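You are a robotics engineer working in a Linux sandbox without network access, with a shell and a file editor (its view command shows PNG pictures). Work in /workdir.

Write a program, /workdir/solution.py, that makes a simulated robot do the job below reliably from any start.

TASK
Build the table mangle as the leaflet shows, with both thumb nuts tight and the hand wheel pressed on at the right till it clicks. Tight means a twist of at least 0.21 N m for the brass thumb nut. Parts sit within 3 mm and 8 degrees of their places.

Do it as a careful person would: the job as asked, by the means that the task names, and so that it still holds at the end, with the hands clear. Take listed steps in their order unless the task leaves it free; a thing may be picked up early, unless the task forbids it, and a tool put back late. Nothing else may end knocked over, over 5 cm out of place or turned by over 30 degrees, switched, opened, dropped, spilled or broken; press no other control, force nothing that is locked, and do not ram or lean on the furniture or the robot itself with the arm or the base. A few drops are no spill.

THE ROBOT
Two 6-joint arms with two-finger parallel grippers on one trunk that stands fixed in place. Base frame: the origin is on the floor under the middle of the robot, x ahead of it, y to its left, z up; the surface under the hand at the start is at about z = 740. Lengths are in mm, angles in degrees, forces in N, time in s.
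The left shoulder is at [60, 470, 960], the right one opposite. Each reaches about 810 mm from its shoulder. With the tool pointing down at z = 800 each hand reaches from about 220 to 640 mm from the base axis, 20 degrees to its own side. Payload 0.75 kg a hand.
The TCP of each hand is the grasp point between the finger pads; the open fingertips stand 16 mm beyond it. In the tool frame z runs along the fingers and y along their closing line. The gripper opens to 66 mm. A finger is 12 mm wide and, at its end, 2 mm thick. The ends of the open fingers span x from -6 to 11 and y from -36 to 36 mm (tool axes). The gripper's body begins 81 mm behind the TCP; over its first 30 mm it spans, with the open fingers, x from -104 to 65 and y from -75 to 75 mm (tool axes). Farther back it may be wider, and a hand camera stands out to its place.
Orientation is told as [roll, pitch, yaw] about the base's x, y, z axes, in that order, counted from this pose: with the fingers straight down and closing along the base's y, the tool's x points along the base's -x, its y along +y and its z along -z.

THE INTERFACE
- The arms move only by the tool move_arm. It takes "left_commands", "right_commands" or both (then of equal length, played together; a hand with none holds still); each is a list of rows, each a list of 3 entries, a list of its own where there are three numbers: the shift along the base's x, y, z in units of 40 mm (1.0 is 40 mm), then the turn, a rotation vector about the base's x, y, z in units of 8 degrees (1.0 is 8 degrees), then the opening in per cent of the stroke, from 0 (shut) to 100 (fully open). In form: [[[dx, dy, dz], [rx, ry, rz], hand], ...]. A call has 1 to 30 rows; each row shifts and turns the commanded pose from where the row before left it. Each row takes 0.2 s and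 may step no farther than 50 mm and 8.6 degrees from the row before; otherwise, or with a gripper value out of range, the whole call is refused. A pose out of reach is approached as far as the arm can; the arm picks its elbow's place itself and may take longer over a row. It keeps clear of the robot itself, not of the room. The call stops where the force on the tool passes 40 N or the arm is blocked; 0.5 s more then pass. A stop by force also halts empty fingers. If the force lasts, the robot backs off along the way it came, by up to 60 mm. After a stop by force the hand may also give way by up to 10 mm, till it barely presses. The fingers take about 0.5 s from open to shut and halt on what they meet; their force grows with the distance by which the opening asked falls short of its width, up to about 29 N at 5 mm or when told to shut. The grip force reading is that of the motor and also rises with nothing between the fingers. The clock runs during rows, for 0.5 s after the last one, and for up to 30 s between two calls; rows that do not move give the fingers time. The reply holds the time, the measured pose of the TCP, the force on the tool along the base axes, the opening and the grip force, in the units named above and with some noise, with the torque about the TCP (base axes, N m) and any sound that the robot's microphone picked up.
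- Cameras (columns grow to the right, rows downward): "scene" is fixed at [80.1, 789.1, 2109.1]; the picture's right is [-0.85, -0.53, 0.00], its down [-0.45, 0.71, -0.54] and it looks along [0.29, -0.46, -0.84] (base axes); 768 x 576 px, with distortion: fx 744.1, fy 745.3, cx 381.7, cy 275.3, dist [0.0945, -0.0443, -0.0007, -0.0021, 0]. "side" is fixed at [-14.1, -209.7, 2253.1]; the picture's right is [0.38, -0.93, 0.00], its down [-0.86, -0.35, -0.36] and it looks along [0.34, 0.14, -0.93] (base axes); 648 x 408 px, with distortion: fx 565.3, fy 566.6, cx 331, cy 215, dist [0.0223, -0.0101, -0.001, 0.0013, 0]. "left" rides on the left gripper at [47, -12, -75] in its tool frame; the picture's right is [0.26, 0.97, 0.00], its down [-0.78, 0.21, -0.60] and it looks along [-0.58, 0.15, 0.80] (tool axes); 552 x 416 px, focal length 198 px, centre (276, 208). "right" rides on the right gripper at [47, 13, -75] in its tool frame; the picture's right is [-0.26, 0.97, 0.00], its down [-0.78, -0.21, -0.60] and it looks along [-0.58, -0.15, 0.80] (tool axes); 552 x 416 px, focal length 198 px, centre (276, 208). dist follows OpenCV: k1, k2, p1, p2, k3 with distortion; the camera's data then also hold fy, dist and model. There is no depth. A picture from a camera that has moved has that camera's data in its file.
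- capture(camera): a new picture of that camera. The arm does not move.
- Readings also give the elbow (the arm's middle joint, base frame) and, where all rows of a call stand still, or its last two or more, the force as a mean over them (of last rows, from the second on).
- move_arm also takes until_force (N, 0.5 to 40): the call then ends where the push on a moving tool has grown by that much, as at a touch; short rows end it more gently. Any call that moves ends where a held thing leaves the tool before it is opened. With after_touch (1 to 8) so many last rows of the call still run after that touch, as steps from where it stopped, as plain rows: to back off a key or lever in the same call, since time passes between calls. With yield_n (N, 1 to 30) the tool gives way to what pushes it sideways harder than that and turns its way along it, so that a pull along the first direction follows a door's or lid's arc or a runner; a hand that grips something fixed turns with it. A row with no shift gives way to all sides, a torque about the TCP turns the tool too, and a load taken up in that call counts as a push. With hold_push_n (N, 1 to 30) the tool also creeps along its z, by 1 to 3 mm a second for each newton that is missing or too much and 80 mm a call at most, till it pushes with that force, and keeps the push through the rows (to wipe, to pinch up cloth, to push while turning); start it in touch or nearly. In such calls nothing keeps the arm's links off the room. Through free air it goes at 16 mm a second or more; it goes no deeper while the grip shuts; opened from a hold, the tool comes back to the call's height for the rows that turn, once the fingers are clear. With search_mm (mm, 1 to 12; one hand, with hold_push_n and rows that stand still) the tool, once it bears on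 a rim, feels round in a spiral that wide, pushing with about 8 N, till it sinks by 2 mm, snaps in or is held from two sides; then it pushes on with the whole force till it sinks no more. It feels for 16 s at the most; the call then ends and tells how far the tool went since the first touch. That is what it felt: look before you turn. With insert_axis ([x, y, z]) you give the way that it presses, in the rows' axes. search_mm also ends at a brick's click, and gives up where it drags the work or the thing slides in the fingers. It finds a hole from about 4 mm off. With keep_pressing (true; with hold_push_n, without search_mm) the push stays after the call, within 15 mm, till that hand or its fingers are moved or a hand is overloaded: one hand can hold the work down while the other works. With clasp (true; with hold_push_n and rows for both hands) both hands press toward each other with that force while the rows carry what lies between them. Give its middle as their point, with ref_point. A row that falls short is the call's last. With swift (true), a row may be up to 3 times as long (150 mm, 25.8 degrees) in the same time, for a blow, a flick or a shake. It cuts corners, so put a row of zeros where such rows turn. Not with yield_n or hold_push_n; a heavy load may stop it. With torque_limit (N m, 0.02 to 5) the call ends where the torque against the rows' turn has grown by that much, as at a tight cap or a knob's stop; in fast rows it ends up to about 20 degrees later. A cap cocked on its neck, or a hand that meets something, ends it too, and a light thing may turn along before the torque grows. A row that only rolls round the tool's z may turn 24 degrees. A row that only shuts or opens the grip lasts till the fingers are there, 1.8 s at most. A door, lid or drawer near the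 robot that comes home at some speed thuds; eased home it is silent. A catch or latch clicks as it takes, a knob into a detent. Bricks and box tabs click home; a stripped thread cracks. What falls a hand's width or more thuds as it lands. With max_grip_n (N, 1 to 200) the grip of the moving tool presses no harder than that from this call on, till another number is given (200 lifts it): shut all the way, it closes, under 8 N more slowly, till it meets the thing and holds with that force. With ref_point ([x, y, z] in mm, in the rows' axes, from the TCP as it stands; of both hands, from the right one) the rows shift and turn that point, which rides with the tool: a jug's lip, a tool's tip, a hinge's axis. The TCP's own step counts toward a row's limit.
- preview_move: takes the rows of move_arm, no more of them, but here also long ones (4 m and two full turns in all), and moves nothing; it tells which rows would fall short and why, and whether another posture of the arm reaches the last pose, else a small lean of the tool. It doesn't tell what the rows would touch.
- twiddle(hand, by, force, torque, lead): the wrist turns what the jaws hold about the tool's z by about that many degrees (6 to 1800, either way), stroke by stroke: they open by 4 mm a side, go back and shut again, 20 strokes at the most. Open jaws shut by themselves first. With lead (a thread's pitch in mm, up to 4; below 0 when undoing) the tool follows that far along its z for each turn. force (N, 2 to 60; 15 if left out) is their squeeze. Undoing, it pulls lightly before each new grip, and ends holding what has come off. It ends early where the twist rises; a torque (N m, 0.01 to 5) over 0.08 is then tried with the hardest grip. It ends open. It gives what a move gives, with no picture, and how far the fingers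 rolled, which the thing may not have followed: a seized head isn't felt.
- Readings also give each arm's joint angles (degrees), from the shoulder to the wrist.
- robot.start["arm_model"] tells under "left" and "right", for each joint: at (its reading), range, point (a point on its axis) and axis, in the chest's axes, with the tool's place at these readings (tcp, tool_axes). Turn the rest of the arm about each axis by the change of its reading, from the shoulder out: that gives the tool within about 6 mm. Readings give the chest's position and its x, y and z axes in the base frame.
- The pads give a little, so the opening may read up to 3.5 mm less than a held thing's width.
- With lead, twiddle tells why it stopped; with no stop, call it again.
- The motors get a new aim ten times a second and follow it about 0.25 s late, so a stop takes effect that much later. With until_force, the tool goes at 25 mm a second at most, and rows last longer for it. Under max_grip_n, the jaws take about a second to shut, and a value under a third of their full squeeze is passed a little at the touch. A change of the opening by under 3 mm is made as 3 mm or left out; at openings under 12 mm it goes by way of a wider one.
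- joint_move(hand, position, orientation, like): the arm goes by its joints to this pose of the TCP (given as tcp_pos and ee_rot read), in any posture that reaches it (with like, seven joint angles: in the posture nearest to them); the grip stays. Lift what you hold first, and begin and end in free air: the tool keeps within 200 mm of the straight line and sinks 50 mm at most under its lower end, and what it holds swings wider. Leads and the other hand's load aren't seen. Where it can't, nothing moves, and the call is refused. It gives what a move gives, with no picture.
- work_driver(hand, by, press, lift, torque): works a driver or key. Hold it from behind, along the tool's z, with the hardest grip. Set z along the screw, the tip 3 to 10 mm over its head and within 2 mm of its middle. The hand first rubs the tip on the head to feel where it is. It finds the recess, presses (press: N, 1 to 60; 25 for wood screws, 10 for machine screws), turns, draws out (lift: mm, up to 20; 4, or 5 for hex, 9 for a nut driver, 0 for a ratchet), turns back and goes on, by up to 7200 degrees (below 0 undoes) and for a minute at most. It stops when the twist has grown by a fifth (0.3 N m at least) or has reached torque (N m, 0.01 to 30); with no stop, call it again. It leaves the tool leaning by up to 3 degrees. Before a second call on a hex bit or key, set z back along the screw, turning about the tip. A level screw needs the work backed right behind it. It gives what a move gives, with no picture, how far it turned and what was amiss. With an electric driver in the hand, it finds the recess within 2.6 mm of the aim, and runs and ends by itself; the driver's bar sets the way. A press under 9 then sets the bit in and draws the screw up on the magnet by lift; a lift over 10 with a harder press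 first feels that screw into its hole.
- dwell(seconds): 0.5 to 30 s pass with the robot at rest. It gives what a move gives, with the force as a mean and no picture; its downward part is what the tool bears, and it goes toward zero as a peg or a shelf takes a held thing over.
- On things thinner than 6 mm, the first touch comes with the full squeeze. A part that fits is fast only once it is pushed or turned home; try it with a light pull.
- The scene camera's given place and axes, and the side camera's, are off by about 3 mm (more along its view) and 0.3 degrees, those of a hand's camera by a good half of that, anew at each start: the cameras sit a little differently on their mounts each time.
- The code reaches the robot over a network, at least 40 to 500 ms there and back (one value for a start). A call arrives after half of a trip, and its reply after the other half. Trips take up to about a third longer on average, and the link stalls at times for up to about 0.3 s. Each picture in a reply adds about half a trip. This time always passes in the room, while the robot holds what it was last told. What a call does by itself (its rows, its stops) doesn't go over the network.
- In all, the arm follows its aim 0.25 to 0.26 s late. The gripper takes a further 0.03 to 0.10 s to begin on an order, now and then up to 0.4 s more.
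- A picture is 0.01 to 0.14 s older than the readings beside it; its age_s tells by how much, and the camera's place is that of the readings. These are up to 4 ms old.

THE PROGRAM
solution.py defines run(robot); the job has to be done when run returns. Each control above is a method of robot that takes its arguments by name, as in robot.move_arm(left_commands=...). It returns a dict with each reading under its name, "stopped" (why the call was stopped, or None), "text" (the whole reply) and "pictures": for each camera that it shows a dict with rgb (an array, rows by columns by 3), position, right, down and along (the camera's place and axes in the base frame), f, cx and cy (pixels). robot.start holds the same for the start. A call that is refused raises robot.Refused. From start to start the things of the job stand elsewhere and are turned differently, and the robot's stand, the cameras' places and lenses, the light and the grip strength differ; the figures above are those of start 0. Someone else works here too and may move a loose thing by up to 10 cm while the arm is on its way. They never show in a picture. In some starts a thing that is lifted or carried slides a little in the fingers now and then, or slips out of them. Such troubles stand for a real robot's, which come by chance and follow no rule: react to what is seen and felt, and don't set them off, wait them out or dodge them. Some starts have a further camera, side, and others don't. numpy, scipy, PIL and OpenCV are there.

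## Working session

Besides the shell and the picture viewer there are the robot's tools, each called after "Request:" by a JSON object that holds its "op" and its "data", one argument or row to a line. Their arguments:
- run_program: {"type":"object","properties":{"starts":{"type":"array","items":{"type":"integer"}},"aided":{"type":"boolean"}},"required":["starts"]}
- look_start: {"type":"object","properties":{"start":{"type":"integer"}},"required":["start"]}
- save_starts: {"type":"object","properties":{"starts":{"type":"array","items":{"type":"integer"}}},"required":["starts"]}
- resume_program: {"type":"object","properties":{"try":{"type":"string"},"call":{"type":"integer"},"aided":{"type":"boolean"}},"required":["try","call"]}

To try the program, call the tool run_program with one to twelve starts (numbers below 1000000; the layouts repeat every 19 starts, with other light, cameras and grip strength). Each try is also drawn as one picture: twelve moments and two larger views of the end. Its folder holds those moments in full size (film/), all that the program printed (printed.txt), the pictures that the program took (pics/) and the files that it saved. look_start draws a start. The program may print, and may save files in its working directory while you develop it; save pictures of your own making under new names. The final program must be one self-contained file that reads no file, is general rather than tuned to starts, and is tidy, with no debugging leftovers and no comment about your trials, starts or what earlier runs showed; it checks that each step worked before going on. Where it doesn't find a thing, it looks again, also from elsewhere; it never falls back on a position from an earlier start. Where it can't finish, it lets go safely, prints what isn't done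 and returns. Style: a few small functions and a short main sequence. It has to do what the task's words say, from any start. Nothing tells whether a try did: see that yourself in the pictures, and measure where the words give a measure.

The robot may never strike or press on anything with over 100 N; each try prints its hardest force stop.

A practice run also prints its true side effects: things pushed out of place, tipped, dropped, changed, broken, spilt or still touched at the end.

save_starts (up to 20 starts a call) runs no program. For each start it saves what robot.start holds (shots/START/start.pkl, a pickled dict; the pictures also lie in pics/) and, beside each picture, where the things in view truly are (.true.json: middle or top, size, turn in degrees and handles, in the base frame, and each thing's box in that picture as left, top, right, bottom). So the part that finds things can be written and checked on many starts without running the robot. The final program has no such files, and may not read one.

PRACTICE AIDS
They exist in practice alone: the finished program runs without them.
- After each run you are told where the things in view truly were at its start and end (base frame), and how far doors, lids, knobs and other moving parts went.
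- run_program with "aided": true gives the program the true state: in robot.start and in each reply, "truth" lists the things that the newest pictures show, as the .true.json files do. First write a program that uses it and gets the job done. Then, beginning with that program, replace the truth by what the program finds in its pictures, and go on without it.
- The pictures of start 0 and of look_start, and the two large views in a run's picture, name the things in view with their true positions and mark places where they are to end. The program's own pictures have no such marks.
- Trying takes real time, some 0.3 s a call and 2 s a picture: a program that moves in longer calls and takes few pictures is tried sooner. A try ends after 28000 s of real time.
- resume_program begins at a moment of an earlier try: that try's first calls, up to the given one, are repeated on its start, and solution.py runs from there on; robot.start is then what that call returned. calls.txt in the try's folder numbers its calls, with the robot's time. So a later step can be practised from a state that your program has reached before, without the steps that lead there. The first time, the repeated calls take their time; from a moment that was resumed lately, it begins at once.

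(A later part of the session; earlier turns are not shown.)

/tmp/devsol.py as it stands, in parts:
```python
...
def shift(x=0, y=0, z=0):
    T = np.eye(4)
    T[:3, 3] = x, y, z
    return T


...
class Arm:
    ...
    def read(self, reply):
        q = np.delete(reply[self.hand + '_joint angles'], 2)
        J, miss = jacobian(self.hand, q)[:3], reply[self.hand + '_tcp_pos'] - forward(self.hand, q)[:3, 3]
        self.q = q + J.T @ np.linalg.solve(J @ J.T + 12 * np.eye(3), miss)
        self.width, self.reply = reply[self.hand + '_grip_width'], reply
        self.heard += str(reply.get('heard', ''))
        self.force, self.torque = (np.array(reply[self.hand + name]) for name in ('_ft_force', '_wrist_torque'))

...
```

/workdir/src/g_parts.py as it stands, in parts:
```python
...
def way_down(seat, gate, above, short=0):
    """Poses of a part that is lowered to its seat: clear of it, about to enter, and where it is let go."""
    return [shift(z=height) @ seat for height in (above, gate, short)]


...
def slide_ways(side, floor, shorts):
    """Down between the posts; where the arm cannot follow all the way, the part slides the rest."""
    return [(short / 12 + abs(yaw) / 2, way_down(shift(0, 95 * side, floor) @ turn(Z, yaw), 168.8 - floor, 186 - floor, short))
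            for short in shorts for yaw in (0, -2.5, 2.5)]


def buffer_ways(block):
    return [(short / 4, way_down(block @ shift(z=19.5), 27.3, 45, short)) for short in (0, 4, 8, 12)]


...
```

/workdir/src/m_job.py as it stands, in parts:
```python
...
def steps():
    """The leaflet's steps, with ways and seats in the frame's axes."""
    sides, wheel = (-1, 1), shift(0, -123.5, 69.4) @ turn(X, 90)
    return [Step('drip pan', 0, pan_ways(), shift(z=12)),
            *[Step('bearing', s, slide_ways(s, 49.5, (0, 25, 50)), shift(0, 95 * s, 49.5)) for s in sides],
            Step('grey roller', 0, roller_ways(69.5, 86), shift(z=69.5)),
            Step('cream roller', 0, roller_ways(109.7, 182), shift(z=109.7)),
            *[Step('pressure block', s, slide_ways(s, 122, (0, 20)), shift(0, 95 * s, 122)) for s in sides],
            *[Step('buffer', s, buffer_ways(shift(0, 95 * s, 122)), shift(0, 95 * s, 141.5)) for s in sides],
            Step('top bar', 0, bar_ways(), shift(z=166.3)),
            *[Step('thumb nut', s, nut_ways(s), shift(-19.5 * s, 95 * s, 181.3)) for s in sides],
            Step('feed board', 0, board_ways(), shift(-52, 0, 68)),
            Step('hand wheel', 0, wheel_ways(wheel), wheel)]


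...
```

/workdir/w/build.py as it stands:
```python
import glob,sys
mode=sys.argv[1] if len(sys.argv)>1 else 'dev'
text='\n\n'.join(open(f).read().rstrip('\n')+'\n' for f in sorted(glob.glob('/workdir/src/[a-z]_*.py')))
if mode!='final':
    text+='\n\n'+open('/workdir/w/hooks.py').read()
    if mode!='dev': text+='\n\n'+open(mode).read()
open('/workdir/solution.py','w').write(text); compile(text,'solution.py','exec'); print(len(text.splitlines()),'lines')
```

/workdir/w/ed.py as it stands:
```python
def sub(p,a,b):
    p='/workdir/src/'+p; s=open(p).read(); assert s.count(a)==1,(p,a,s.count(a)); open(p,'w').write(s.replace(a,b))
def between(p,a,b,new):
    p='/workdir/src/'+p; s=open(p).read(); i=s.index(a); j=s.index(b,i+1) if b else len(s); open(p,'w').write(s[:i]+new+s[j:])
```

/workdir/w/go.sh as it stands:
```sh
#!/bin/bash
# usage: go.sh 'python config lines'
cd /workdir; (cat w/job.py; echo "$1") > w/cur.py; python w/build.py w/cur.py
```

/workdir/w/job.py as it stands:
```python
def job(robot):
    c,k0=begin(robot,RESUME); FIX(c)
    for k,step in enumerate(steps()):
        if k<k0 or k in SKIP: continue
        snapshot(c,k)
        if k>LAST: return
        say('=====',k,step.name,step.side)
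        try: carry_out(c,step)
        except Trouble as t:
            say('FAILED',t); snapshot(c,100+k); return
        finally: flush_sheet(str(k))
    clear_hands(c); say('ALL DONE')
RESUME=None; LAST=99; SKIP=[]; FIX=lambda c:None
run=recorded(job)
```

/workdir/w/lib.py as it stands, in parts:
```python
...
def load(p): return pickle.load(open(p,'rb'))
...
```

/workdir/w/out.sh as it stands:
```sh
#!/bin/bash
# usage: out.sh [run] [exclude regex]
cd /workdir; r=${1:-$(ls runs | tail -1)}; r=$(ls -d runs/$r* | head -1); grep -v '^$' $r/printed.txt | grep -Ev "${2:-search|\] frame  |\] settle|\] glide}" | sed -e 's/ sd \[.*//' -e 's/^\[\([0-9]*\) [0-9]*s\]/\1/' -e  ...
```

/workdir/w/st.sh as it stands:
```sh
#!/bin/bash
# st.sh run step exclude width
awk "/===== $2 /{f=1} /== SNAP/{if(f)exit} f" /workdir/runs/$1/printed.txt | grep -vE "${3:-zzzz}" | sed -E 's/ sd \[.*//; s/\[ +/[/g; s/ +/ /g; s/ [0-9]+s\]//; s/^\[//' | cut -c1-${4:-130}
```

```bash
cd /workdir; cat > /tmp/e4.py <<'E'
exec(open('/workdir/w/ed.py').read())
between('g_parts.py',"    return [(short / 12 + abs(yaw)","def buffer_ways","""    return [(short / 12, way_down(shift(0, 95 * side, floor), 168.8 - floor, 186 - floor, short)) for short in shorts]


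""")
sub('m_job.py',"(0, 25, 50)","(0, 20, 40, 55, 65)")
sub('m_job.py',"122, (0, 20))","122, (0, 10, 20))")
E
python /tmp/e4.py; python - <<'E'
import pickle
print([j['range'] for j in pickle.load(open('/workdir/shots/5/start.pkl','rb'))['arm_model']['left']['joints']])
E
timeout 550 python w/pl.py 5 15 | cut -c1-250
```

```text
make 3.1181726455688477 [('cream roller', 752), ('grey roller', 672), ('top bar', 312), ('hand wheel', 248), ('drip pan', 1655), ('feed board', 1099), ('bearing', 960), ('pressure block', 720), ('buffer', 960), ('thumb nut', 360)]
== layout 5
drip pan        2.4s take:r c1.3 w1 t54 az93v L29 | pass:r c2.1 w1 t58 az84v L21 >pass:l c0.7 w1 t47 az-1^ L25 | put:l c3.6 w1 t27 az-28^ L10 s12
bearing         1.5s take:l c1.0 w25 t0 az31v L24 | lay:l c1.0 w25 t0 az-60v L33 | lay:l c1.2 w25 t72 az-60v L22 | put:l c10.9 w25 t72 az0v L-1 s65
bearing         2.1s take:l c1.2 w25 t54 az-33v L18 | put:l c2.5 w25 t54 az0v L17 s0
grey roller    30.6s take:l c3.6 w40 t27 az-20^ L12 | put:l c3.5 w40 t65 az-13^ L12 s0
cream roller   31.1s take:l c1.0 w40 t22 az-49^ L22 | put:l c4.4 w40 t40 az-29^ L20 s0
pressure block  2.1s take:l c1.2 w25 t30 az-34v L13 | lay:l c1.0 w25 t30 az-120v L32 | lay:l c1.5 w25 t66 az60^ L11 | put:l c5.8 w25 t66 az0^ L-1 s20
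pressure block  0.9s take:l c1.1 w25 t24 az-20^ L21 | put:l c2.3 w25 t24 az0^ L19 s10
buffer         12.2s take:l c1.1 w22 t54 az-75v L13 | put:l c5.9 w22 t54 az-25v L11 s12
buffer          2.1s take:l c1.0 w22 t30 az-83^ L21 | put:l c1.3 w22 t30 az0^ L23 s0
top bar         2.0s take:l c0.9 w16 t54 az-85v L18 | put:l c3.9 w16 t55 az-83v L8 s5
thumb nut       8.2s take:r c1.1 w27 t6 az24v L16 | lay:r c1.0 w27 t6 az60v L23 | lay:r c1.2 w27 t60 az30^ L21 | put:r c1.5 w27 t60 az30^ L10 s0
thumb nut       8.4s take:r c1.2 w27 t18 az24v L22 | lay:r c1.1 w27 t18 az90v L25 | lay:l c1.3 w27 t30 az-30^ L14 | put:l c0.7 w27 t30 az-60^ L27 s0
feed board     34.8s take:l c1.1 w42 t0 az-92v L26 | pass:l c1.7 w42 t5 az-75v L24 >pass:r c1.2 w12 t85 az94v L33 | put:r c5.1 w12 t84 az42^ L1 s1
hand wheel      0.4s take:r c0.9 w23 t36 az24v L11 | put:r c2.5 w23 t68 az61^ L6 s0
== layout 15
drip pan        2.6s take:r c1.2 w1 t54 az89v L30 | pass:r c2.1 w1 t58 az84v L21 >pass:l c0.7 w1 t47 az-1^ L25 | put:l c3.6 w1 t27 az-28^ L10 s12
bearing         2.3s take:l c1.0 w25 t54 az11v L22 | lay:l c1.0 w25 t54 az-60v L27 | lay:l c1.2 w25 t72 az-60v L22 | put:l c10.9 w25 t72 az0v L-1 s65
bearing         1.9s take:l c1.0 w25 t54 az38^ L25 | put:l c1.8 w25 t54 az0^ L17 s0
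grey roller    25.1s --------
cream roller   26.7s take:l c2.5 w40 t27 az14^ L19 | put:l c4.4 w40 t40 az-29^ L20 s0
pressure block  1.4s take:l c1.0 w25 t0 az167v L16 | lay:l c0.8 w25 t0 az-60v L34 | lay:l c1.5 w25 t72 az-60v L21 | put:l c5.7 w25 t72 az0v L-0 s20
pressure block  1.3s take:l c1.3 w25 t30 az27^ L11 | put:l c2.2 w25 t30 az0^ L23 s10
buffer         18.1s take:r c1.0 w22 t54 az70v L22 | put:r c6.0 w22 t54 az25v L8 s12
buffer          2.3s take:l c1.1 w22 t30 az-37^ L13 | put:l c1.3 w22 t30 az0^ L23 s0
top bar         1.9s take:l c0.9 w16 t54 az-94v L12 | put:l c3.9 w16 t55 az-83v L8 s5
thumb nut       8.2s take:r c1.2 w27 t6 az50^ L13 | lay:r c1.0 w27 t6 az0^ L19 | lay:r c1.2 w27 t60 az30^ L18 | put:r c1.5 w27 t60 az30^ L10 s0
thumb nut      13.4s take:r c1.2 w27 t18 az37v L24 | lay:r c1.1 w27 t18 az60v L20 | lay:l c1.2 w27 t30 az-90^ L21 | put:l c0.7 w27 t30 az-60^ L27 s0
feed board     36.2s take:l c1.1 w42 t0 az94^ L27 | pass:l c1.6 w42 t44 az-2^ L29 >pass:r c1.2 w12 t93 az85v L38 | put:r c5.1 w12 t84 az42^ L1 s1
hand wheel      0.4s take:r c1.1 w23 t42 az54^ L6 | put:r c1.5 w23 t65 az55v L9 s0Traceback (most recent call last):
  File "<stdin>", line 2, in <module>
KeyError: 'joints'
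```

```bash
cd /workdir; python - <<'E'
import pickle
m=pickle.load(open('/workdir/shots/5/start.pkl','rb'))['arm_model']['left']
print({k:(v if k in('range',) else type(v)) for k,v in m.items()})
E
grep -h "\] frame \[" runs/04[4-8]*/printed.txt | cut -c1-70 | sort -k4 | awk '{$1="";$2="";print}' | tr '\n' ';'; grep -l thud runs/*/printed.txt
```

```text
{'at': <class 'list'>, 'range': [[-175.0, 175.0], [-104.0, 70.0], [0.0, 0.0], [2.0, 178.0], [-175.0, 175.0], [-105.0, 126.0], [-175.0, 175.0]], 'point': <class 'list'>, 'axis': <class 'list'>, 'slides': <class 'list'>, 'tcp': <class 'list'>, 'tool_axes': <class 'list'>}
  frame [583.6 100.2 740.1 0. 0. -0.3] 18 [array([ 0.4,;  frame [585.1 98.2 740.1 0. 0. 0.1] 18 [array([ 0.3,;  frame [586.2 99. 740.2 0. 0. -0. ] 18 [array([-0.7,;  frame [586.7 104.8 740.1 0. 0. 0.5] 18 [array([-0.3,;  frame [587.6 99.7 740.4 0. 0. 0.2] 18 [array([-0.9,;  frame [590.3 147.1 740. 0. 0. -0.3] 18 [array([ 0.7,;  frame [590.4 102. 740.5 0. 0. 0.3] 17 [array([-0.1,;  frame [591.1 94.6 740. 0. 0. -0.5] 18 [array([ 0.5,;  frame [592.6 95.5 740. 0. 0. -0. ] 18 [array([-2.5,;  frame [595.2 95.6 740.5 0. 0. -0.5] 18 [array([ 0. ,;  frame [595.3 97. 740.1 0. 0. -0.2] 18 [array([-0. ,;  frame [597.7 90.5 740.3 0. 0. -1.2] 18 [array([ 0.9,;  frame [600.1 92. 740.4 0. 0. -0.7] 9 [array([-0.1,;  frame [637.4 99.6 740.6 0. 0. 0. ] 18 [array([-0.9,;  frame [641.2 102.3 740.7 0. 0. 0.3] 18 [array([ 1.4,;  frame [641.3 102. 740.6 0. 0. 0.3] 18 [array([ 1.4,;
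```

```bash
cd /workdir; w/go.sh "RESUME='/workdir/runs/048_start62/snap_1.pkl'; LAST=13
_steps=steps
def steps():
    s=_steps(); s[1]=s[1]._replace(ways=slide_ways(-1,49.5,(95,))); return s
"
```

```text
2143 lines
```

Request:
{"op": "resume_program", "data": {
  "try": "048_start62",
  "call": 153
}}

```text
start 62: the program ran to its end; ended at 2221 s after 1159 calls; force stops 0; side effects: none; picture: runs/050_start62/film.png
truly, at the start (base frame, mm): drip pan middle [433.0, -281.0, 752.0], turned -87.0 degrees; wooden bearing middle [531.0, 242.0, 753.0], turned -123.0 degrees; pressure block middle [485.0, 90.0, 754.0], turned -110.0 degrees; rubber buffer middle [511.0, 14.0, 752.0], turned -110.0 degrees; wooden bearing middle [469.0, 179.0, 753.0], turned -59.0 degrees; pressure block middle [433.0, -43.0, 754.0], turned -124.0 degrees; rubber buffer middle [425.0, 28.0, 752.0], turned -103.0 degrees; grey roller middle [706.0, 375.0, 768.0], turned -172.0 degrees; cream roller middle [620.0, 378.0, 768.0], turned 8.0 degrees; top bar middle [526.0, 425.0, 753.0], turned -85.0 degrees; feed board middle [420.0, 422.0, 746.0], turned -92.0 degrees; brass thumb nut middle [555.0, -201.0, 748.0], turned -106.0 degrees; brass thumb nut middle [588.0, -280.0, 748.0], turned -86.0 degrees; hand wheel middle [665.0, -178.0, 757.0], turned -66.0 degrees
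truly, at the end (base frame, mm): drip pan middle [639.0, 102.0, 764.0], turned -90.0 degrees; wooden bearing middle [640.0, 196.0, 803.0], turned -90.0 degrees; pressure block middle [640.0, 195.0, 876.0], turned -90.0 degrees; rubber buffer middle [640.0, 6.0, 893.0], turned -60.0 degrees; wooden bearing middle [640.0, 5.0, 803.0], turned -90.0 degrees; pressure block middle [640.0, 5.0, 876.0], turned 90.0 degrees; rubber buffer middle [641.0, 195.0, 893.0], turned -91.0 degrees; grey roller middle [641.0, 87.0, 810.0], turned 0.0 degrees; cream roller middle [639.0, 101.0, 850.0], turned 0.0 degrees; top bar middle [640.0, 100.0, 920.0], turned -89.0 degrees; feed board middle [587.0, 99.0, 814.0], turned -90.0 degrees; brass thumb nut middle [620.0, 195.0, 924.0], turned -63.0 degrees; brass thumb nut middle [659.0, 5.0, 924.0], turned -33.0 degrees; hand wheel middle [641.0, -39.0, 810.0], turned -180.0 degrees
```

```bash
cd /workdir; python w/sum.py 050 | cut -c1-700 | uniq; grep -h "put:" runs/050_start62/printed.txt; w/st.sh 050_start62 12 'settle|glide|search|slide' 120 | head -60
```

```text
050_start62 L5 | 1@153 T L T lt66^* 
   !the bearing has shifted in the fingers
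   lt54^ T L T lt66^* <346 thud> s49 | 2@348 T lt54v s72 | 3@404 S T lt61^ s75 | 4@467 T lt40^ s74 | 5@519 T L T lt66^ s66 | 6@593 T lt24^ s62 | 7@632 T lt54v s60 | 8@679 T lt30^ s73 | 9@726 T lt54v s67 | 10@785 T L T rt60^ s71 s70 tw=0.28 | 11@1023 T L T lt30^ s66 s64 tw=0.4 | 12@1159 T P rt85^ s82 | 13@1229 T rt73^ <1303 snap> s54 push=34.5 ALL DONE 
   !cpu 383 calls 1312
[191 307s] put:l c10.1 w25 t66 az-0^ L3 z145
[225 342s] put:l c1.0 w25 t54 az20^ L25 z1
[299 460s] put:l c10.1 w25 t66 az-0^ L3 z145
[365 531s] put:l c2.1 w25 t54 az0v L18 z50
[438 644s] put:l c2.8 w40 t61 az-13^ L13 z70
[486 734s] put:l c3.9 w40 t40 az-28^ L18 z110
[563 831s] put:l c4.2 w25 t66 az0^ L-0 z133
[606 881s] put:l c2.0 w25 t24 az-0^ L16 z133
[652 948s] put:l c5.4 w22 t54 az-25v L13 z154
[695 997s] put:l c1.0 w22 t30 az-1^ L21 z142
[741 1048s] put:l c3.5 w16 t54 az-82v L11 z172
[825 1150s] put:r c1.3 w27 t60 az50^ L9 z182
[1063 1668s] put:l c0.5 w27 t30 az-61^ L28 z182
[1201 2103s] put:r c4.4 w12 t85 az43^ L1 z70
[1245 2152s] put:r c2.3 w23 t73 az58^ L5 z70
1159 ===== 12 feed board 0
1159 take:l c1.2 w42 t0 az-52v L25 z1
1166 loose feed board left 0.81 103 [-1.2 -1.2 -0.7 -0.1 0. -0.4]
1168 loose feed board left 0.81 100 [-0. 1.1 0.8 0. -0. 0. ]
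1170 width 41.2 41.6 32.3 [-0.2 0.1 0.2 -0.2 -0.1 0.3]
1171 held feed board left 0.83 96 [0.1 0. 0.1 -0.1 -0.1 0.1]
1173 held feed board left 0.74 78 [-0. 0. 0.1 0.1 -0. 0. ]
1173 pass:l c1.6 w42 t37 az-21v L44 z275 >pass:r c1.2 w12 t105 az48v L30 z275
1177 held feed board left 0.63 66 [-0. 0. -0. 0. -0. 0.]
1187 loose feed board right 0.75 65 [3.3 1.4 1.1 -0.8 0. 1. ]
1190 loose feed board right 0.73 108 [1. 0.3 0.3 -0.4 0.3 0. ]
1195 width 11.0 11.5 33.1 [-0.7 1.1 -0.8 -0.2 0. -0. ]
1196 held feed board right 0.80 63 [-0. 0.3 0. 0.3 0. -0.2]
1201 held feed board right 0.67 46 [0. -0. -0. -0.1 -0. -0. ]
1201 put:r c4.4 w12 t85 az43^ L1 z70
1205 held feed board right 0.62 43 [0. 0. -0. -0.2 0.1 -0. ]
1205 frame right 0.56 160 [-0.1 -0.1 -0.1 0. -0.1 0.1]
1209 held feed board right 0.71 49 [0. -0. -0. 0.1 0. 0. ]
1209 frame right 0.51 98 [0.2 -0. 0.1 0. -0. 0.1]
1213 approach [0.4 0.7 -0.5 -0.1 -0. 0. ] [0. 0. 0.]
1218 nudge 4.0 [-0. -0.1 -0.1 0.1 -0.3 -0. ] [-6.6 -5.7 7.9]
1219 nudge 6.5 [-2.1 -0.8 -10.1 -0.4 0. 0.1] [0. 0.5 4.8]
1222 nudge 4.0 [0.2 0.1 -0.3 0.1 -0.4 0.1] [-11.4 -10.9 9.8]
1223 nudge 6.5 [0. 0.1 -0.6 0.1 -1. 0.1] [-7.8 -7.8 13. ]
1225 held feed board right 0.62 43 [0. -0.1 -0. -0.1 0.1 -0.4]
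1225 frame right 0.55 68 [0.1 0. -0.1 0. -0.1 -0. ]
1225 misfit [2.3 1.5]
1229 frame right 0.51 86 [-0.1 -0.2 -0.2 0. -0.1 0.1]
1229 seat feed board right 0.82 126 [-1. -0.7 -0.3 -0.2 -0.7 -0. ]
```

```bash
cd /workdir; w/st.sh 050_start62 1 'settle|glide|search|loose' 110 | awk '/take:l c1.[0-9] w25 t66/{f=1} /put:l c[0-2]\./{f=0} f' | head -80
```

```text
176 take:l c1.3 w25 t66 az40^ L17 z1
188 width 24.4 25.0 33.4 [-0.5 1.4 -0.1 0.1 0. -0.1]
189 held bearing left 0.80 140 [0.1 -0.1 0.1 0.3 0.2 -0.2]
191 held bearing left 0.83 125 [-0. 0. -0. 0. 0. 0.]
191 put:l c10.1 w25 t66 az-0^ L3 z145
198 held bearing left 0.77 117 [-0. 0. 0. 0.1 -0. -0.1]
198 frame left 0.61 286 [0.1 0.1 -0.1 0. -0.1 0. ]
200 held bearing left 0.77 116 [0. 0. 0. 0.1 -0. -0. ]
200 frame left 0.61 284 [0.2 0.1 -0. 0. -0.1 0. ]
204 approach [-0.2 0.2 1.7 0.1 -0.1 -0. ] [0. 0. 0.]
205 slide 24.1 23.5 [-0.1 0.8 24.1 -0.4 -0.2 0.2] [-7. 9.7 1.5]
206 slide 22.9 21.0 [0.1 0.8 22.9 -0.4 -0.2 0.2] [-8.5 10.3 1.7]
207 slide 21.9 18.5 [-0.1 -0. 21.9 -0.3 -0.1 -0. ] [-7.2 8.9 2.7]
208 slide 17.9 16.0 [0.3 0.6 17.9 0. -0.2 0.1] [-9.7 10.6 2.1]
209 slide 17.3 13.5 [0. -1.6 17.3 -0. -0.7 -0.3] [-6.8 6. 6.4]
210 nudge 4.0 [-0. 0.1 -0.8 0.9 -0.7 -0.3] [-2.4 0.2 11.1]
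211 nudge 6.5 [-2.6 0.7 -8.4 1.2 -0.3 -0.3] [-3.5 1. 8.6]
211 slide 9.0 9.0 [0. 0. 9. 1.2 -1. -0.5] [-8.5 7.4 10.3]
212 slide 8.5 6.5 [-0.4 -0.4 8.5 0.1 -0.2 -0.3] [-8.2 9.7 5.2]
213 slide 8.4 4.0 [-0.4 -0.4 8.4 0. -0.2 -0.2] [-7. 8.8 3.8]
214 slide 8.4 1.5 [-0.2 -0.4 8.4 0.2 -0.5 -0. ] [-13.7 14. 5.6]
215 nudge 4.0 [0.2 0.1 -0.2 0.1 -0.3 0. ] [-2.3 2.1 8.4]
216 nudge 6.5 [0.3 0.2 -0.7 -0. -0.6 0. ] [-0.3 -1.5 14. ]
217 poke
218 slide 18.6 18.9 [-0.2 0.1 -18.6 0.2 -0. -0.1] [2.4 -1.2 -4.6]
219 slide 8.9 10.9 [0.2 -0.7 -8.9 -0.2 -0.1 -0.1] [1.4 0.8 -4.8]
220 slide 8.0 8.4 [-0.6 0.9 -8. 0. 0. 0.1] [5.5 -4.9 -4. ]
221 slide 5.0 5.9 [0. 0.2 -5. -0. -0.1 0. ] [-2.3 4.9 -3.7]
222 slide 3.5 3.4 [-0.3 0.2 -3.5 0.2 0.1 0. ] [0.3 0.8 -2.5]
223 slide -1.9 0.9 [0.2 0.1 1.9 -0.4 -0.2 0.1] [2.6 -1.8 -4.6]
224 held bearing left 0.75 114 [-0.9 0.1 -0.7 -0.1 12.2 -0.1]
224 frame left 0.60 288 [-0. 0.2 -0.2 -0. -0. 0. ]
the bearing has shifted in the fingers
283 take:l c1.3 w25 t66 az40^ L17 z1
296 width 24.4 25.0 32.8 [0.3 0.9 -0.2 0.2 0.4 0. ]
297 held bearing left 0.71 120 [-0.1 -0.4 -0. 0.2 0.1 -0.3]
299 held bearing left 0.83 118 [-0. -0. 0. 0. 0.1 -0. ]
299 put:l c10.1 w25 t66 az-0^ L3 z145
306 held bearing left 0.76 109 [-0.1 0.1 -0. 0.1 -0. -0.1]
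306 frame left 0.62 296 [0.3 0.2 -0.1 0.1 -0.1 0. ]
310 held bearing left 0.76 108 [0. 0. 0. 0.1 -0. -0. ]
310 frame left 0.59 277 [-0. 0.1 -0.2 0. -0.1 0. ]
314 approach [0.3 -0.1 -5.4 0.4 0.2 0. ] [0. 0. 0.]
315 slide 18.1 16.4 [1. -1. 18.1 -0.2 -0.2 0.1] [7.3 -10.9 -1.3]
316 slide 17.9 13.9 [0.8 -1.1 17.9 -0.2 -0.4 0. ] [7. -9.5 -0.7]
317 slide 17.4 11.4 [0.3 -1.8 17.4 -0.4 -0.6 -0.1] [7.4 -10.4 0.2]
318 slide 16.9 8.9 [0.5 -1.6 16.9 0.1 -0.7 -0.2] [-3. 0.6 6.6]
319 nudge 4.0 [0.2 -0.3 -0.5 0.9 -0.4 -0.2] [-6.4 3.1 10.7]
320 nudge 6.5 [0.1 -0.4 -0.6 1.5 -0.5 -0.3] [-9.1 7.3 13.9]
321 poke
322 slide 11.0 10.5 [0.1 -0.2 -11. -0.2 -0.1 -0. ] [5.9 -5.3 -4.8]
323 slide 4.6 8.0 [0.3 -0.8 -4.6 -0.4 -0.3 0. ] [6.1 -4.1 -4.9]
324 slide 4.0 4.1 [0.2 -0.7 -4. -0.2 -0.2 0. ] [6.8 -4.9 -5.2]
325 slide 1.4 1.6 [0.1 0. -1.4 -0.1 -0.2 0.1] [7.4 -4.7 -4.9]
326 slide -2.3 -0.9 [0.2 -0.2 2.3 -0.2 -0.2 0.1] [6.7 -4.4 -4.9]
327 held bearing left 0.77 110 [-0. 0. 0. 0. 0.1 0.1]
327 frame left 0.66 315 [0. 0.2 -0.2 0. -0. 0. ]
331 approach [0.2 0.5 -0.8 0.1 -0.2 0.2] [0. 0. 0.]
332 slide 17.5 21.0 [-0.9 -0.1 17.5 -0. 0.3 -0.1] [7.7 -7.1 -2.5]
333 slide 16.8 17.0 [-0.2 0.6 16.8 -0.3 -0.3 0.1] [1.3 -1.6 0. ]
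334 slide 16.8 14.5 [-0.2 0.8 16.8 -0.2 -0.2 0.2] [1.2 -0.1 1.7]
335 slide 11.9 12.0 [-0.3 -0.5 11.9 0.1 0.1 -0.1] [-0.6 0.4 0.4]
336 slide 9.2 9.5 [-0.1 -0.4 9.2 -0.2 -0.1 -0. ] [4.4 -5. 0.3]
337 slide 7.0 7.0 [-0.4 -0. 7. 0. -0. -0. ] [4.8 -5.6 1. ]
338 slide 5.0 4.5 [0.1 -0.8 5. -0.1 0.1 0. ] [-3.6 2.7 1.8]
339 slide 3.7 2.0 [-0.3 -1. 3.7 0. 0. 0.1] [6.8 -9.4 -1.6]
340 slide 4.1 -0.5 [0.1 -1.2 4.1 -0.3 -0.2 0.1] [5.4 -7.6 -1.6]
341 slide -3.7 -3.0 [-0.1 -0.4 -3.7 0.4 0.1 -0.2] [0.3 -0.3 -0.3]
344 held bearing left 0.64 69 [0. -0. 0. -0.1 0. 0.1]
344 frame left 0.59 290 [0. 0.2 0. 0. -0.1 0. ]
344 misfit [0.7 5.9]
346 EVENT thud None
348 frame left 0.66 363 [-0.3 0. 0.1 -0.1 0. 0.1]
348 seat bearing left 0.49 31 [0. 0.3 -0.6 -1.1 -0.4 -3.1]
```

```bash
cd /workdir; w/st.sh 050_start62 10 'settle|glide|search|loose' 110 | grep -E "stroke|turn|twist|EVENT" | sed -n '1,4p;$!{h;d};' ;  w/st.sh 050_start62 10 'settle|glide|search|loose' 110 | tail -22; w/st.sh 050_start62 13 'settle|glide|search|loose' 110 | grep press | awk 'NR%3==0'
```

```text
857 stroke left 1 8 56.000000000000014
866 turn 0.08 7 [2. 2. -0.4] 0.04 0.03 [-7. 4.2 1.1] 27.0
868 turn 0.16 7 [-0. -0. -1.3] 0.07 0.06 [-7.1 4.2 -0.3] 27.0
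870 turn 0.23 7 [0.7 0.3 -0.8] 0.08 0.07 [-3.9 2.4 1.3] 27.0
984 turn 4.67 7 [-0.2 0.8 -0.8] 0.08 0.07 [-1.4 -0.9 -0.6] 26.4
986 turn 4.74 7 [-0.3 0.4 -0.4] 0.06 0.05 [-2.6 0.3 -0.9] 26.4
988 turn 4.82 7 [0.7 0.6 -1.2] 0.08 0.07 [-9.2 6.7 1. ] 26.4
990 turn 4.9 7 [0.6 0.7 -0.7] 0.05 0.04 [-5.9 4. 0.8] 26.4
992 turn 4.98 7 [-0.8 -0.2 -0.2] 0.06 0.05 [-0.2 -1. -0.8] 26.4
994 turn 5.06 7 [-0.1 0.7 -0.1] 0.1 0.09 [-0.2 -1.5 -1.8] 26.4
996 turn 5.13 7 [0.4 0.4 -0.8] 0.06 0.05 [-6.6 4. -0.1] 26.4
998 turn 5.21 7 [0.1 0.7 0.7] 0.1 0.09 [-0.8 -0.5 -0.7] 26.4
1000 turn 5.29 7 [-0.6 0.1 -0.4] 0.03 0.02 [-1.6 -0.9 -0.6] 26.4
1002 turn 5.37 7 [-0.1 0.8 -0.2] 0.03 0.03 [-1.1 0.1 1. ] 26.4
1004 turn 5.44 7 [0.7 0.3 -1.1] 0.07 0.06 [-7.4 5.1 0.6] 26.4
1006 turn 5.52 7 [-0.3 1.2 -0.9] 0.07 0.06 [-0.2 -1.5 -0.5] 26.4
1008 turn 5.6 7 [0.2 0.3 -0.5] 0.05 0.04 [-4.4 1.5 0.4] 26.4
1010 turn 5.68 7 [-0. 0.4 -0.3] 0.06 0.06 [-1. 0.4 -1.7] 26.4
1012 EVENT None stopped in row 8 (left hand): the torque grew by the amount asked; the commanded pose is now t
1012 turn 5.76 7 [-1. -0.4 -1. ] -0.1 -0.09 [0.5 1.3 4.5] 26.4
1016 twist 0.17 0.07 0.21 [8.1 -7.3 0. ] 27.0
1017 twist 0.04 0.07 0.1 [5.3 -3.7 -0.3] 26.7
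1018 twist 0.28 0.07 0.33 [-6.1 2.6 0.5] 26.4
1018 turn 5.82 6 [0.2 0.2 -1.2] 0.35 0.33 [-6.1 2.6 0.5] 26.4
1023 frame left 0.48 11 [-0.3 -0. -0.5 0.1 -0. 0. ]
1023 seat thumb nut left 0.70 62 [-0.1 -0. -0.7 0.7 0.9 -0.4]
1261 press 0 3.9 [-0.3 3.3 -0.3] [-3.2 -1.4 0.6] 
1264 press 0 7.8 [0.9 5.6 -0.7] [-4.2 -2.4 -0.6] 
1267 press 0 11.7 [1.2 10.3 -0.7] [-4.5 -1.2 1.6] 
1270 press 0 15.6 [1.5 13.7 -0. ] [-3.2 -2.8 0.2] 
1273 press 0 19.5 [1.2 17.8 -0.7] [-3.2 -3. 0.9] 
1276 press 3.0 19.5 [0.6 18.2 -0.2] [3.9 0.4 -4.1] 
1279 press 4.5 20.5 [0.5 20.1 0. ] [-0.3 -5.2 -1.2] 
1282 press 7.5 21.5 [0.5 20.2 -0.7] [-0.9 -8. -0.1] 
1285 press 9.0 22.6 [1.1 21.3 0.1] [1.6 -8. -2.6] 
1288 press 13.5 22.7 [1. 21.3 -0. ] [0.3 -13. -3.8] 
1291 press 18.0 22.7 [1.1 21.2 0.4] [0.9 -13.9 -4.1] 
1294 press 22.5 22.8 [1.8 21.6 1. ] [-4.5 -17.3 -2.5] 
1297 press 27.0 22.9 [1.8 21.8 1.1] [-11.2 -21.5 -6.6] 
1300 press 31.5 23.3 [1.8 22.1 1.7] [-12.8 -21.7 -5.5] 
1303 press 34.5 24.3 [1.9 24. 1.5] [-15.1 -24.9 -7.7] snap
```

```bash
cd /workdir; for r in runs/04[4-9]* runs/05*; do grep -B2 -E "press .*snap" $r/printed.txt | grep press | sed -E 's/^\[[0-9]+ [0-9]+s\]//; s/ +/ /g' | tr '\n' '|' | sed "s|^|$(basename $r) |"; echo; done | grep press; for r in runs/04[6-9]* runs/05*; do grep -E "\] (stroke|twist)" $r/printed.txt | awk '{if($3=="stroke") printf("| %s n%s t%d: ",$4,$6,$7); else printf("%s ",$4)}'; echo; done | grep -v '^$'
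```

```text
046_start38  press 27.0 23.5 [ 1.7 22.5 0.3] [-14.2 -25.2 -2.3] | press 28.5 23.8 [ 1.7 22.6 0.3] [-12.9 -24.5 -4.3] snap|
047_start39  press 28.5 24.9 [ 1.4 23.9 -0.3] [-12.8 -25.8 -7.9] | press 30.0 25.2 [ 1.2 24.8 0.1] [-11.8 -23.5 -6.5] snap|
047_start40  press 28.5 25.1 [ 1.5 23.8 0.7] [-13.3 -23. -2.5] | press 30.0 25.1 [ 1.3 24.7 0.7] [-14.3 -24.3 -5.7] snap|
047_start41  press 28.5 24.4 [ 1.7 23.2 0.6] [-15.2 -27.5 -5.2] | press 30.0 24.5 [ 1.2 24. 0.6] [-12.1 -25. -5.7] snap|
047_start47  press 30.0 26.5 [ 2.2 25.4 0.8] [-17. -25.8 -5.1] | press 15 26.7 [ 1.8 26.3 0.6] [-1.3 -1.5 -1.2] snap|
047_start50  press 30.0 26.2 [ 3.7 24.8 1.2] [-13.8 -22.2 -6. ] | press 31.5 26.2 [ 3.5 25.6 1.3] [-14.5 -22.6 -5.8] snap|
047_start52  press 25.5 23.6 [ 1.7 23.9 1. ] [-19. -29.6 -1.6] | press 25.5 25.2 [ 1.3 24.8 0.9] [-14. -24.2 -3.2] snap|
050_start62  press 33.0 24.0 [ 2.3 23. 1.5] [-19.9 -27.4 -5.2] | press 34.5 24.3 [ 1.9 24. 1.5] [-15.1 -24.9 -7.7] snap|
| right n22 t80: 0.06 0.22 0.39 | left n30 t7: 0.08 0.21 0.36 
| left n21 t48: 0.29 | left n30 t0: 0.12 0.36 
| right n21 t84: 0.36 | left n30 t11: 0.33 
| right n20 t84: 0.36 | left n30 t7: 0.21 0.09 0.3 
| right n21 t84: 0.33 | left n30 t7: 0.36 
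| right n20 t84: 0.31 | left n30 t15: 0.06 0.23 0.33 
| right n21 t84: 0.37 | left n30 t11: 0.27 0.15 0.1 0.37 
| left n8 t56: 0.17 0.04 0.28 | left n30 t27: 0.12 0.26 0.4 
```

```bash
cd /workdir; w/go.sh "RESUME='/workdir/runs/048_start62/snap_1.pkl'; LAST=1
def peek(cell,arm,target,az,el,bodies,ims,reg=True):
    def cost(q):
        d=target-(arm.tool(q)@arm.camera_in_tool())[:,:3,3]; a,e=np.radians([az,el])
        return 5*norm(unit(d)-[np.cos(a)*np.cos(e),np.sin(a)*np.cos(e),-np.sin(e)],axis=1)+norm(d,axis=1)/100
    try: v=cell.go_look(arm,target+box(-5,5,-5,5,-5,5),(75,135),cost,10,count=60000,flattest=el-8,steepest=el+8)
    except NoWay as e: say(e); return
    if reg: f=cell.register(v); say('reg',f.score,f.step,carry(inv(cell.frame.pose),v.eye()[None]))
    else: bodies=[best_fit(bodies[0],[v],cell.screens(arm,bodies[0]),OFFERED,shift(*target)).body]
    u=v.pixels(target[None])[0].astype(int); roi=(*(u-60),*(u+60))
    ims+=[draw(v,bodies,[],size=600,roi=roi,dots=d) for d in (0,1)]
def FIX(c):
    ims=[]; L,R=c.arms.values(); t=carry(c.frame.pose,np.array([[0,95,163.]]))[0]
    for az,el in ((-90,5),(0,8),(-50,20)): peek(c,L,t,az,el,[c.frame],ims)
    p=pick_part(c,steps()[1]); take(c,p,route(c,p,[(k,c.frame.pose@np.array(w)) for k,w in steps()[2].ways])[0])
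    goal=shift(420,-20,1000)@inv(p.in_tool)
    if goal[0,2]<0: goal=shift(420,-20,1000)@turn(Z,180)@inv(p.in_tool)
    c.travel(L,L.joints(goal,1)); c.things()
    for az,el in ((110,0),(130,-25)): peek(c,R,p.middle(),az,el,[p],ims,False)
    tile(ims,'side.jpg',4); raise KeyError
"
```

```text
2159 lines
```

Request:
{"op": "resume_program", "data": {
  "try": "048_start62",
  "call": 153
}}

```text
start 62: the program ran to its end; ended at 294 s after 26 calls; force stops 0; side effects: mangle bearing1 is still touched; picture: runs/051_start62/film.png
truly, at the start (base frame, mm): drip pan middle [433.0, -281.0, 752.0], turned -87.0 degrees; wooden bearing middle [531.0, 242.0, 753.0], turned -123.0 degrees; pressure block middle [485.0, 90.0, 754.0], turned -110.0 degrees; rubber buffer middle [511.0, 14.0, 752.0], turned -110.0 degrees; wooden bearing middle [469.0, 179.0, 753.0], turned -59.0 degrees; pressure block middle [433.0, -43.0, 754.0], turned -124.0 degrees; rubber buffer middle [425.0, 28.0, 752.0], turned -103.0 degrees; grey roller middle [706.0, 375.0, 768.0], turned -172.0 degrees; cream roller middle [620.0, 378.0, 768.0], turned 8.0 degrees; top bar middle [526.0, 425.0, 753.0], turned -85.0 degrees; feed board middle [420.0, 422.0, 746.0], turned -92.0 degrees; brass thumb nut middle [555.0, -201.0, 748.0], turned -106.0 degrees; brass thumb nut middle [588.0, -280.0, 748.0], turned -86.0 degrees; hand wheel middle [665.0, -178.0, 757.0], turned -66.0 degrees
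truly, at the end (base frame, mm): drip pan middle [639.0, 102.0, 764.0], turned -90.0 degrees; wooden bearing middle [531.0, 242.0, 753.0], turned -123.0 degrees; pressure block middle [485.0, 90.0, 754.0], turned -110.0 degrees; rubber buffer middle [511.0, 14.0, 752.0], turned -110.0 degrees; wooden bearing middle [419.0, -21.0, 1018.0], turned -90.0 degrees; pressure block middle [433.0, -43.0, 754.0], turned -124.0 degrees; rubber buffer middle [425.0, 28.0, 752.0], turned -103.0 degrees; grey roller middle [706.0, 375.0, 768.0], turned -172.0 degrees; cream roller middle [620.0, 378.0, 768.0], turned 8.0 degrees; top bar middle [526.0, 425.0, 753.0], turned -85.0 degrees; feed board middle [420.0, 422.0, 746.0], turned -92.0 degrees; brass thumb nut middle [555.0, -201.0, 748.0], turned -106.0 degrees; brass thumb nut middle [588.0, -280.0, 748.0], turned -86.0 degrees; hand wheel middle [665.0, -178.0, 757.0], turned -66.0 degrees
```

```bash
cd /workdir; w/out.sh 051 | tail -22; ls runs/051_start62
```

```text
161 reg 0.6780383795309168 [ 0.1 -0.2 0.2 -0.1 -0.1 -0.1] [[ -3. 205.4 174.2]]
161 no place for the left camera to look from
161 no place for the left camera to look from
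170 loose bearing left 0.75 162 [-0.5 0.3 -0.4 0.1 -0.2 -1. ]
172 loose bearing left 0.73 157 [ 0.1 0.2 -0.3 0. -0.1 -0.1]
174 width 24.4 25.0 32.8 [ 0.3 0.5 -0.7 -0.1 0.1 0.1]
175 held bearing left 0.75 148 [-0.1 -0.1 0. 0.1 0.2 -0. ]
177 held bearing left 0.80 132 [ 0. -0. 0. -0. 0. -0.1]
179 no place for the right camera to look from
179 no place for the right camera to look from
Traceback (most recent call last):
 File "solution.py", line 2068, in run
 try: body(R)
 ~~~~^^^
 File "solution.py", line 2126, in job
 c,k0=begin(robot,RESUME); FIX(c)
 ~~~^^^
 File "solution.py", line 2158, in FIX
 tile(ims,'side.jpg',4); raise KeyError
 ^^^^^^^^^^^^^^
KeyError
cpu 9 calls 179
calls.txt
film
film.png
fits.pkl
log.pkl
pics
printed.txt
side.jpg
solution.py
```

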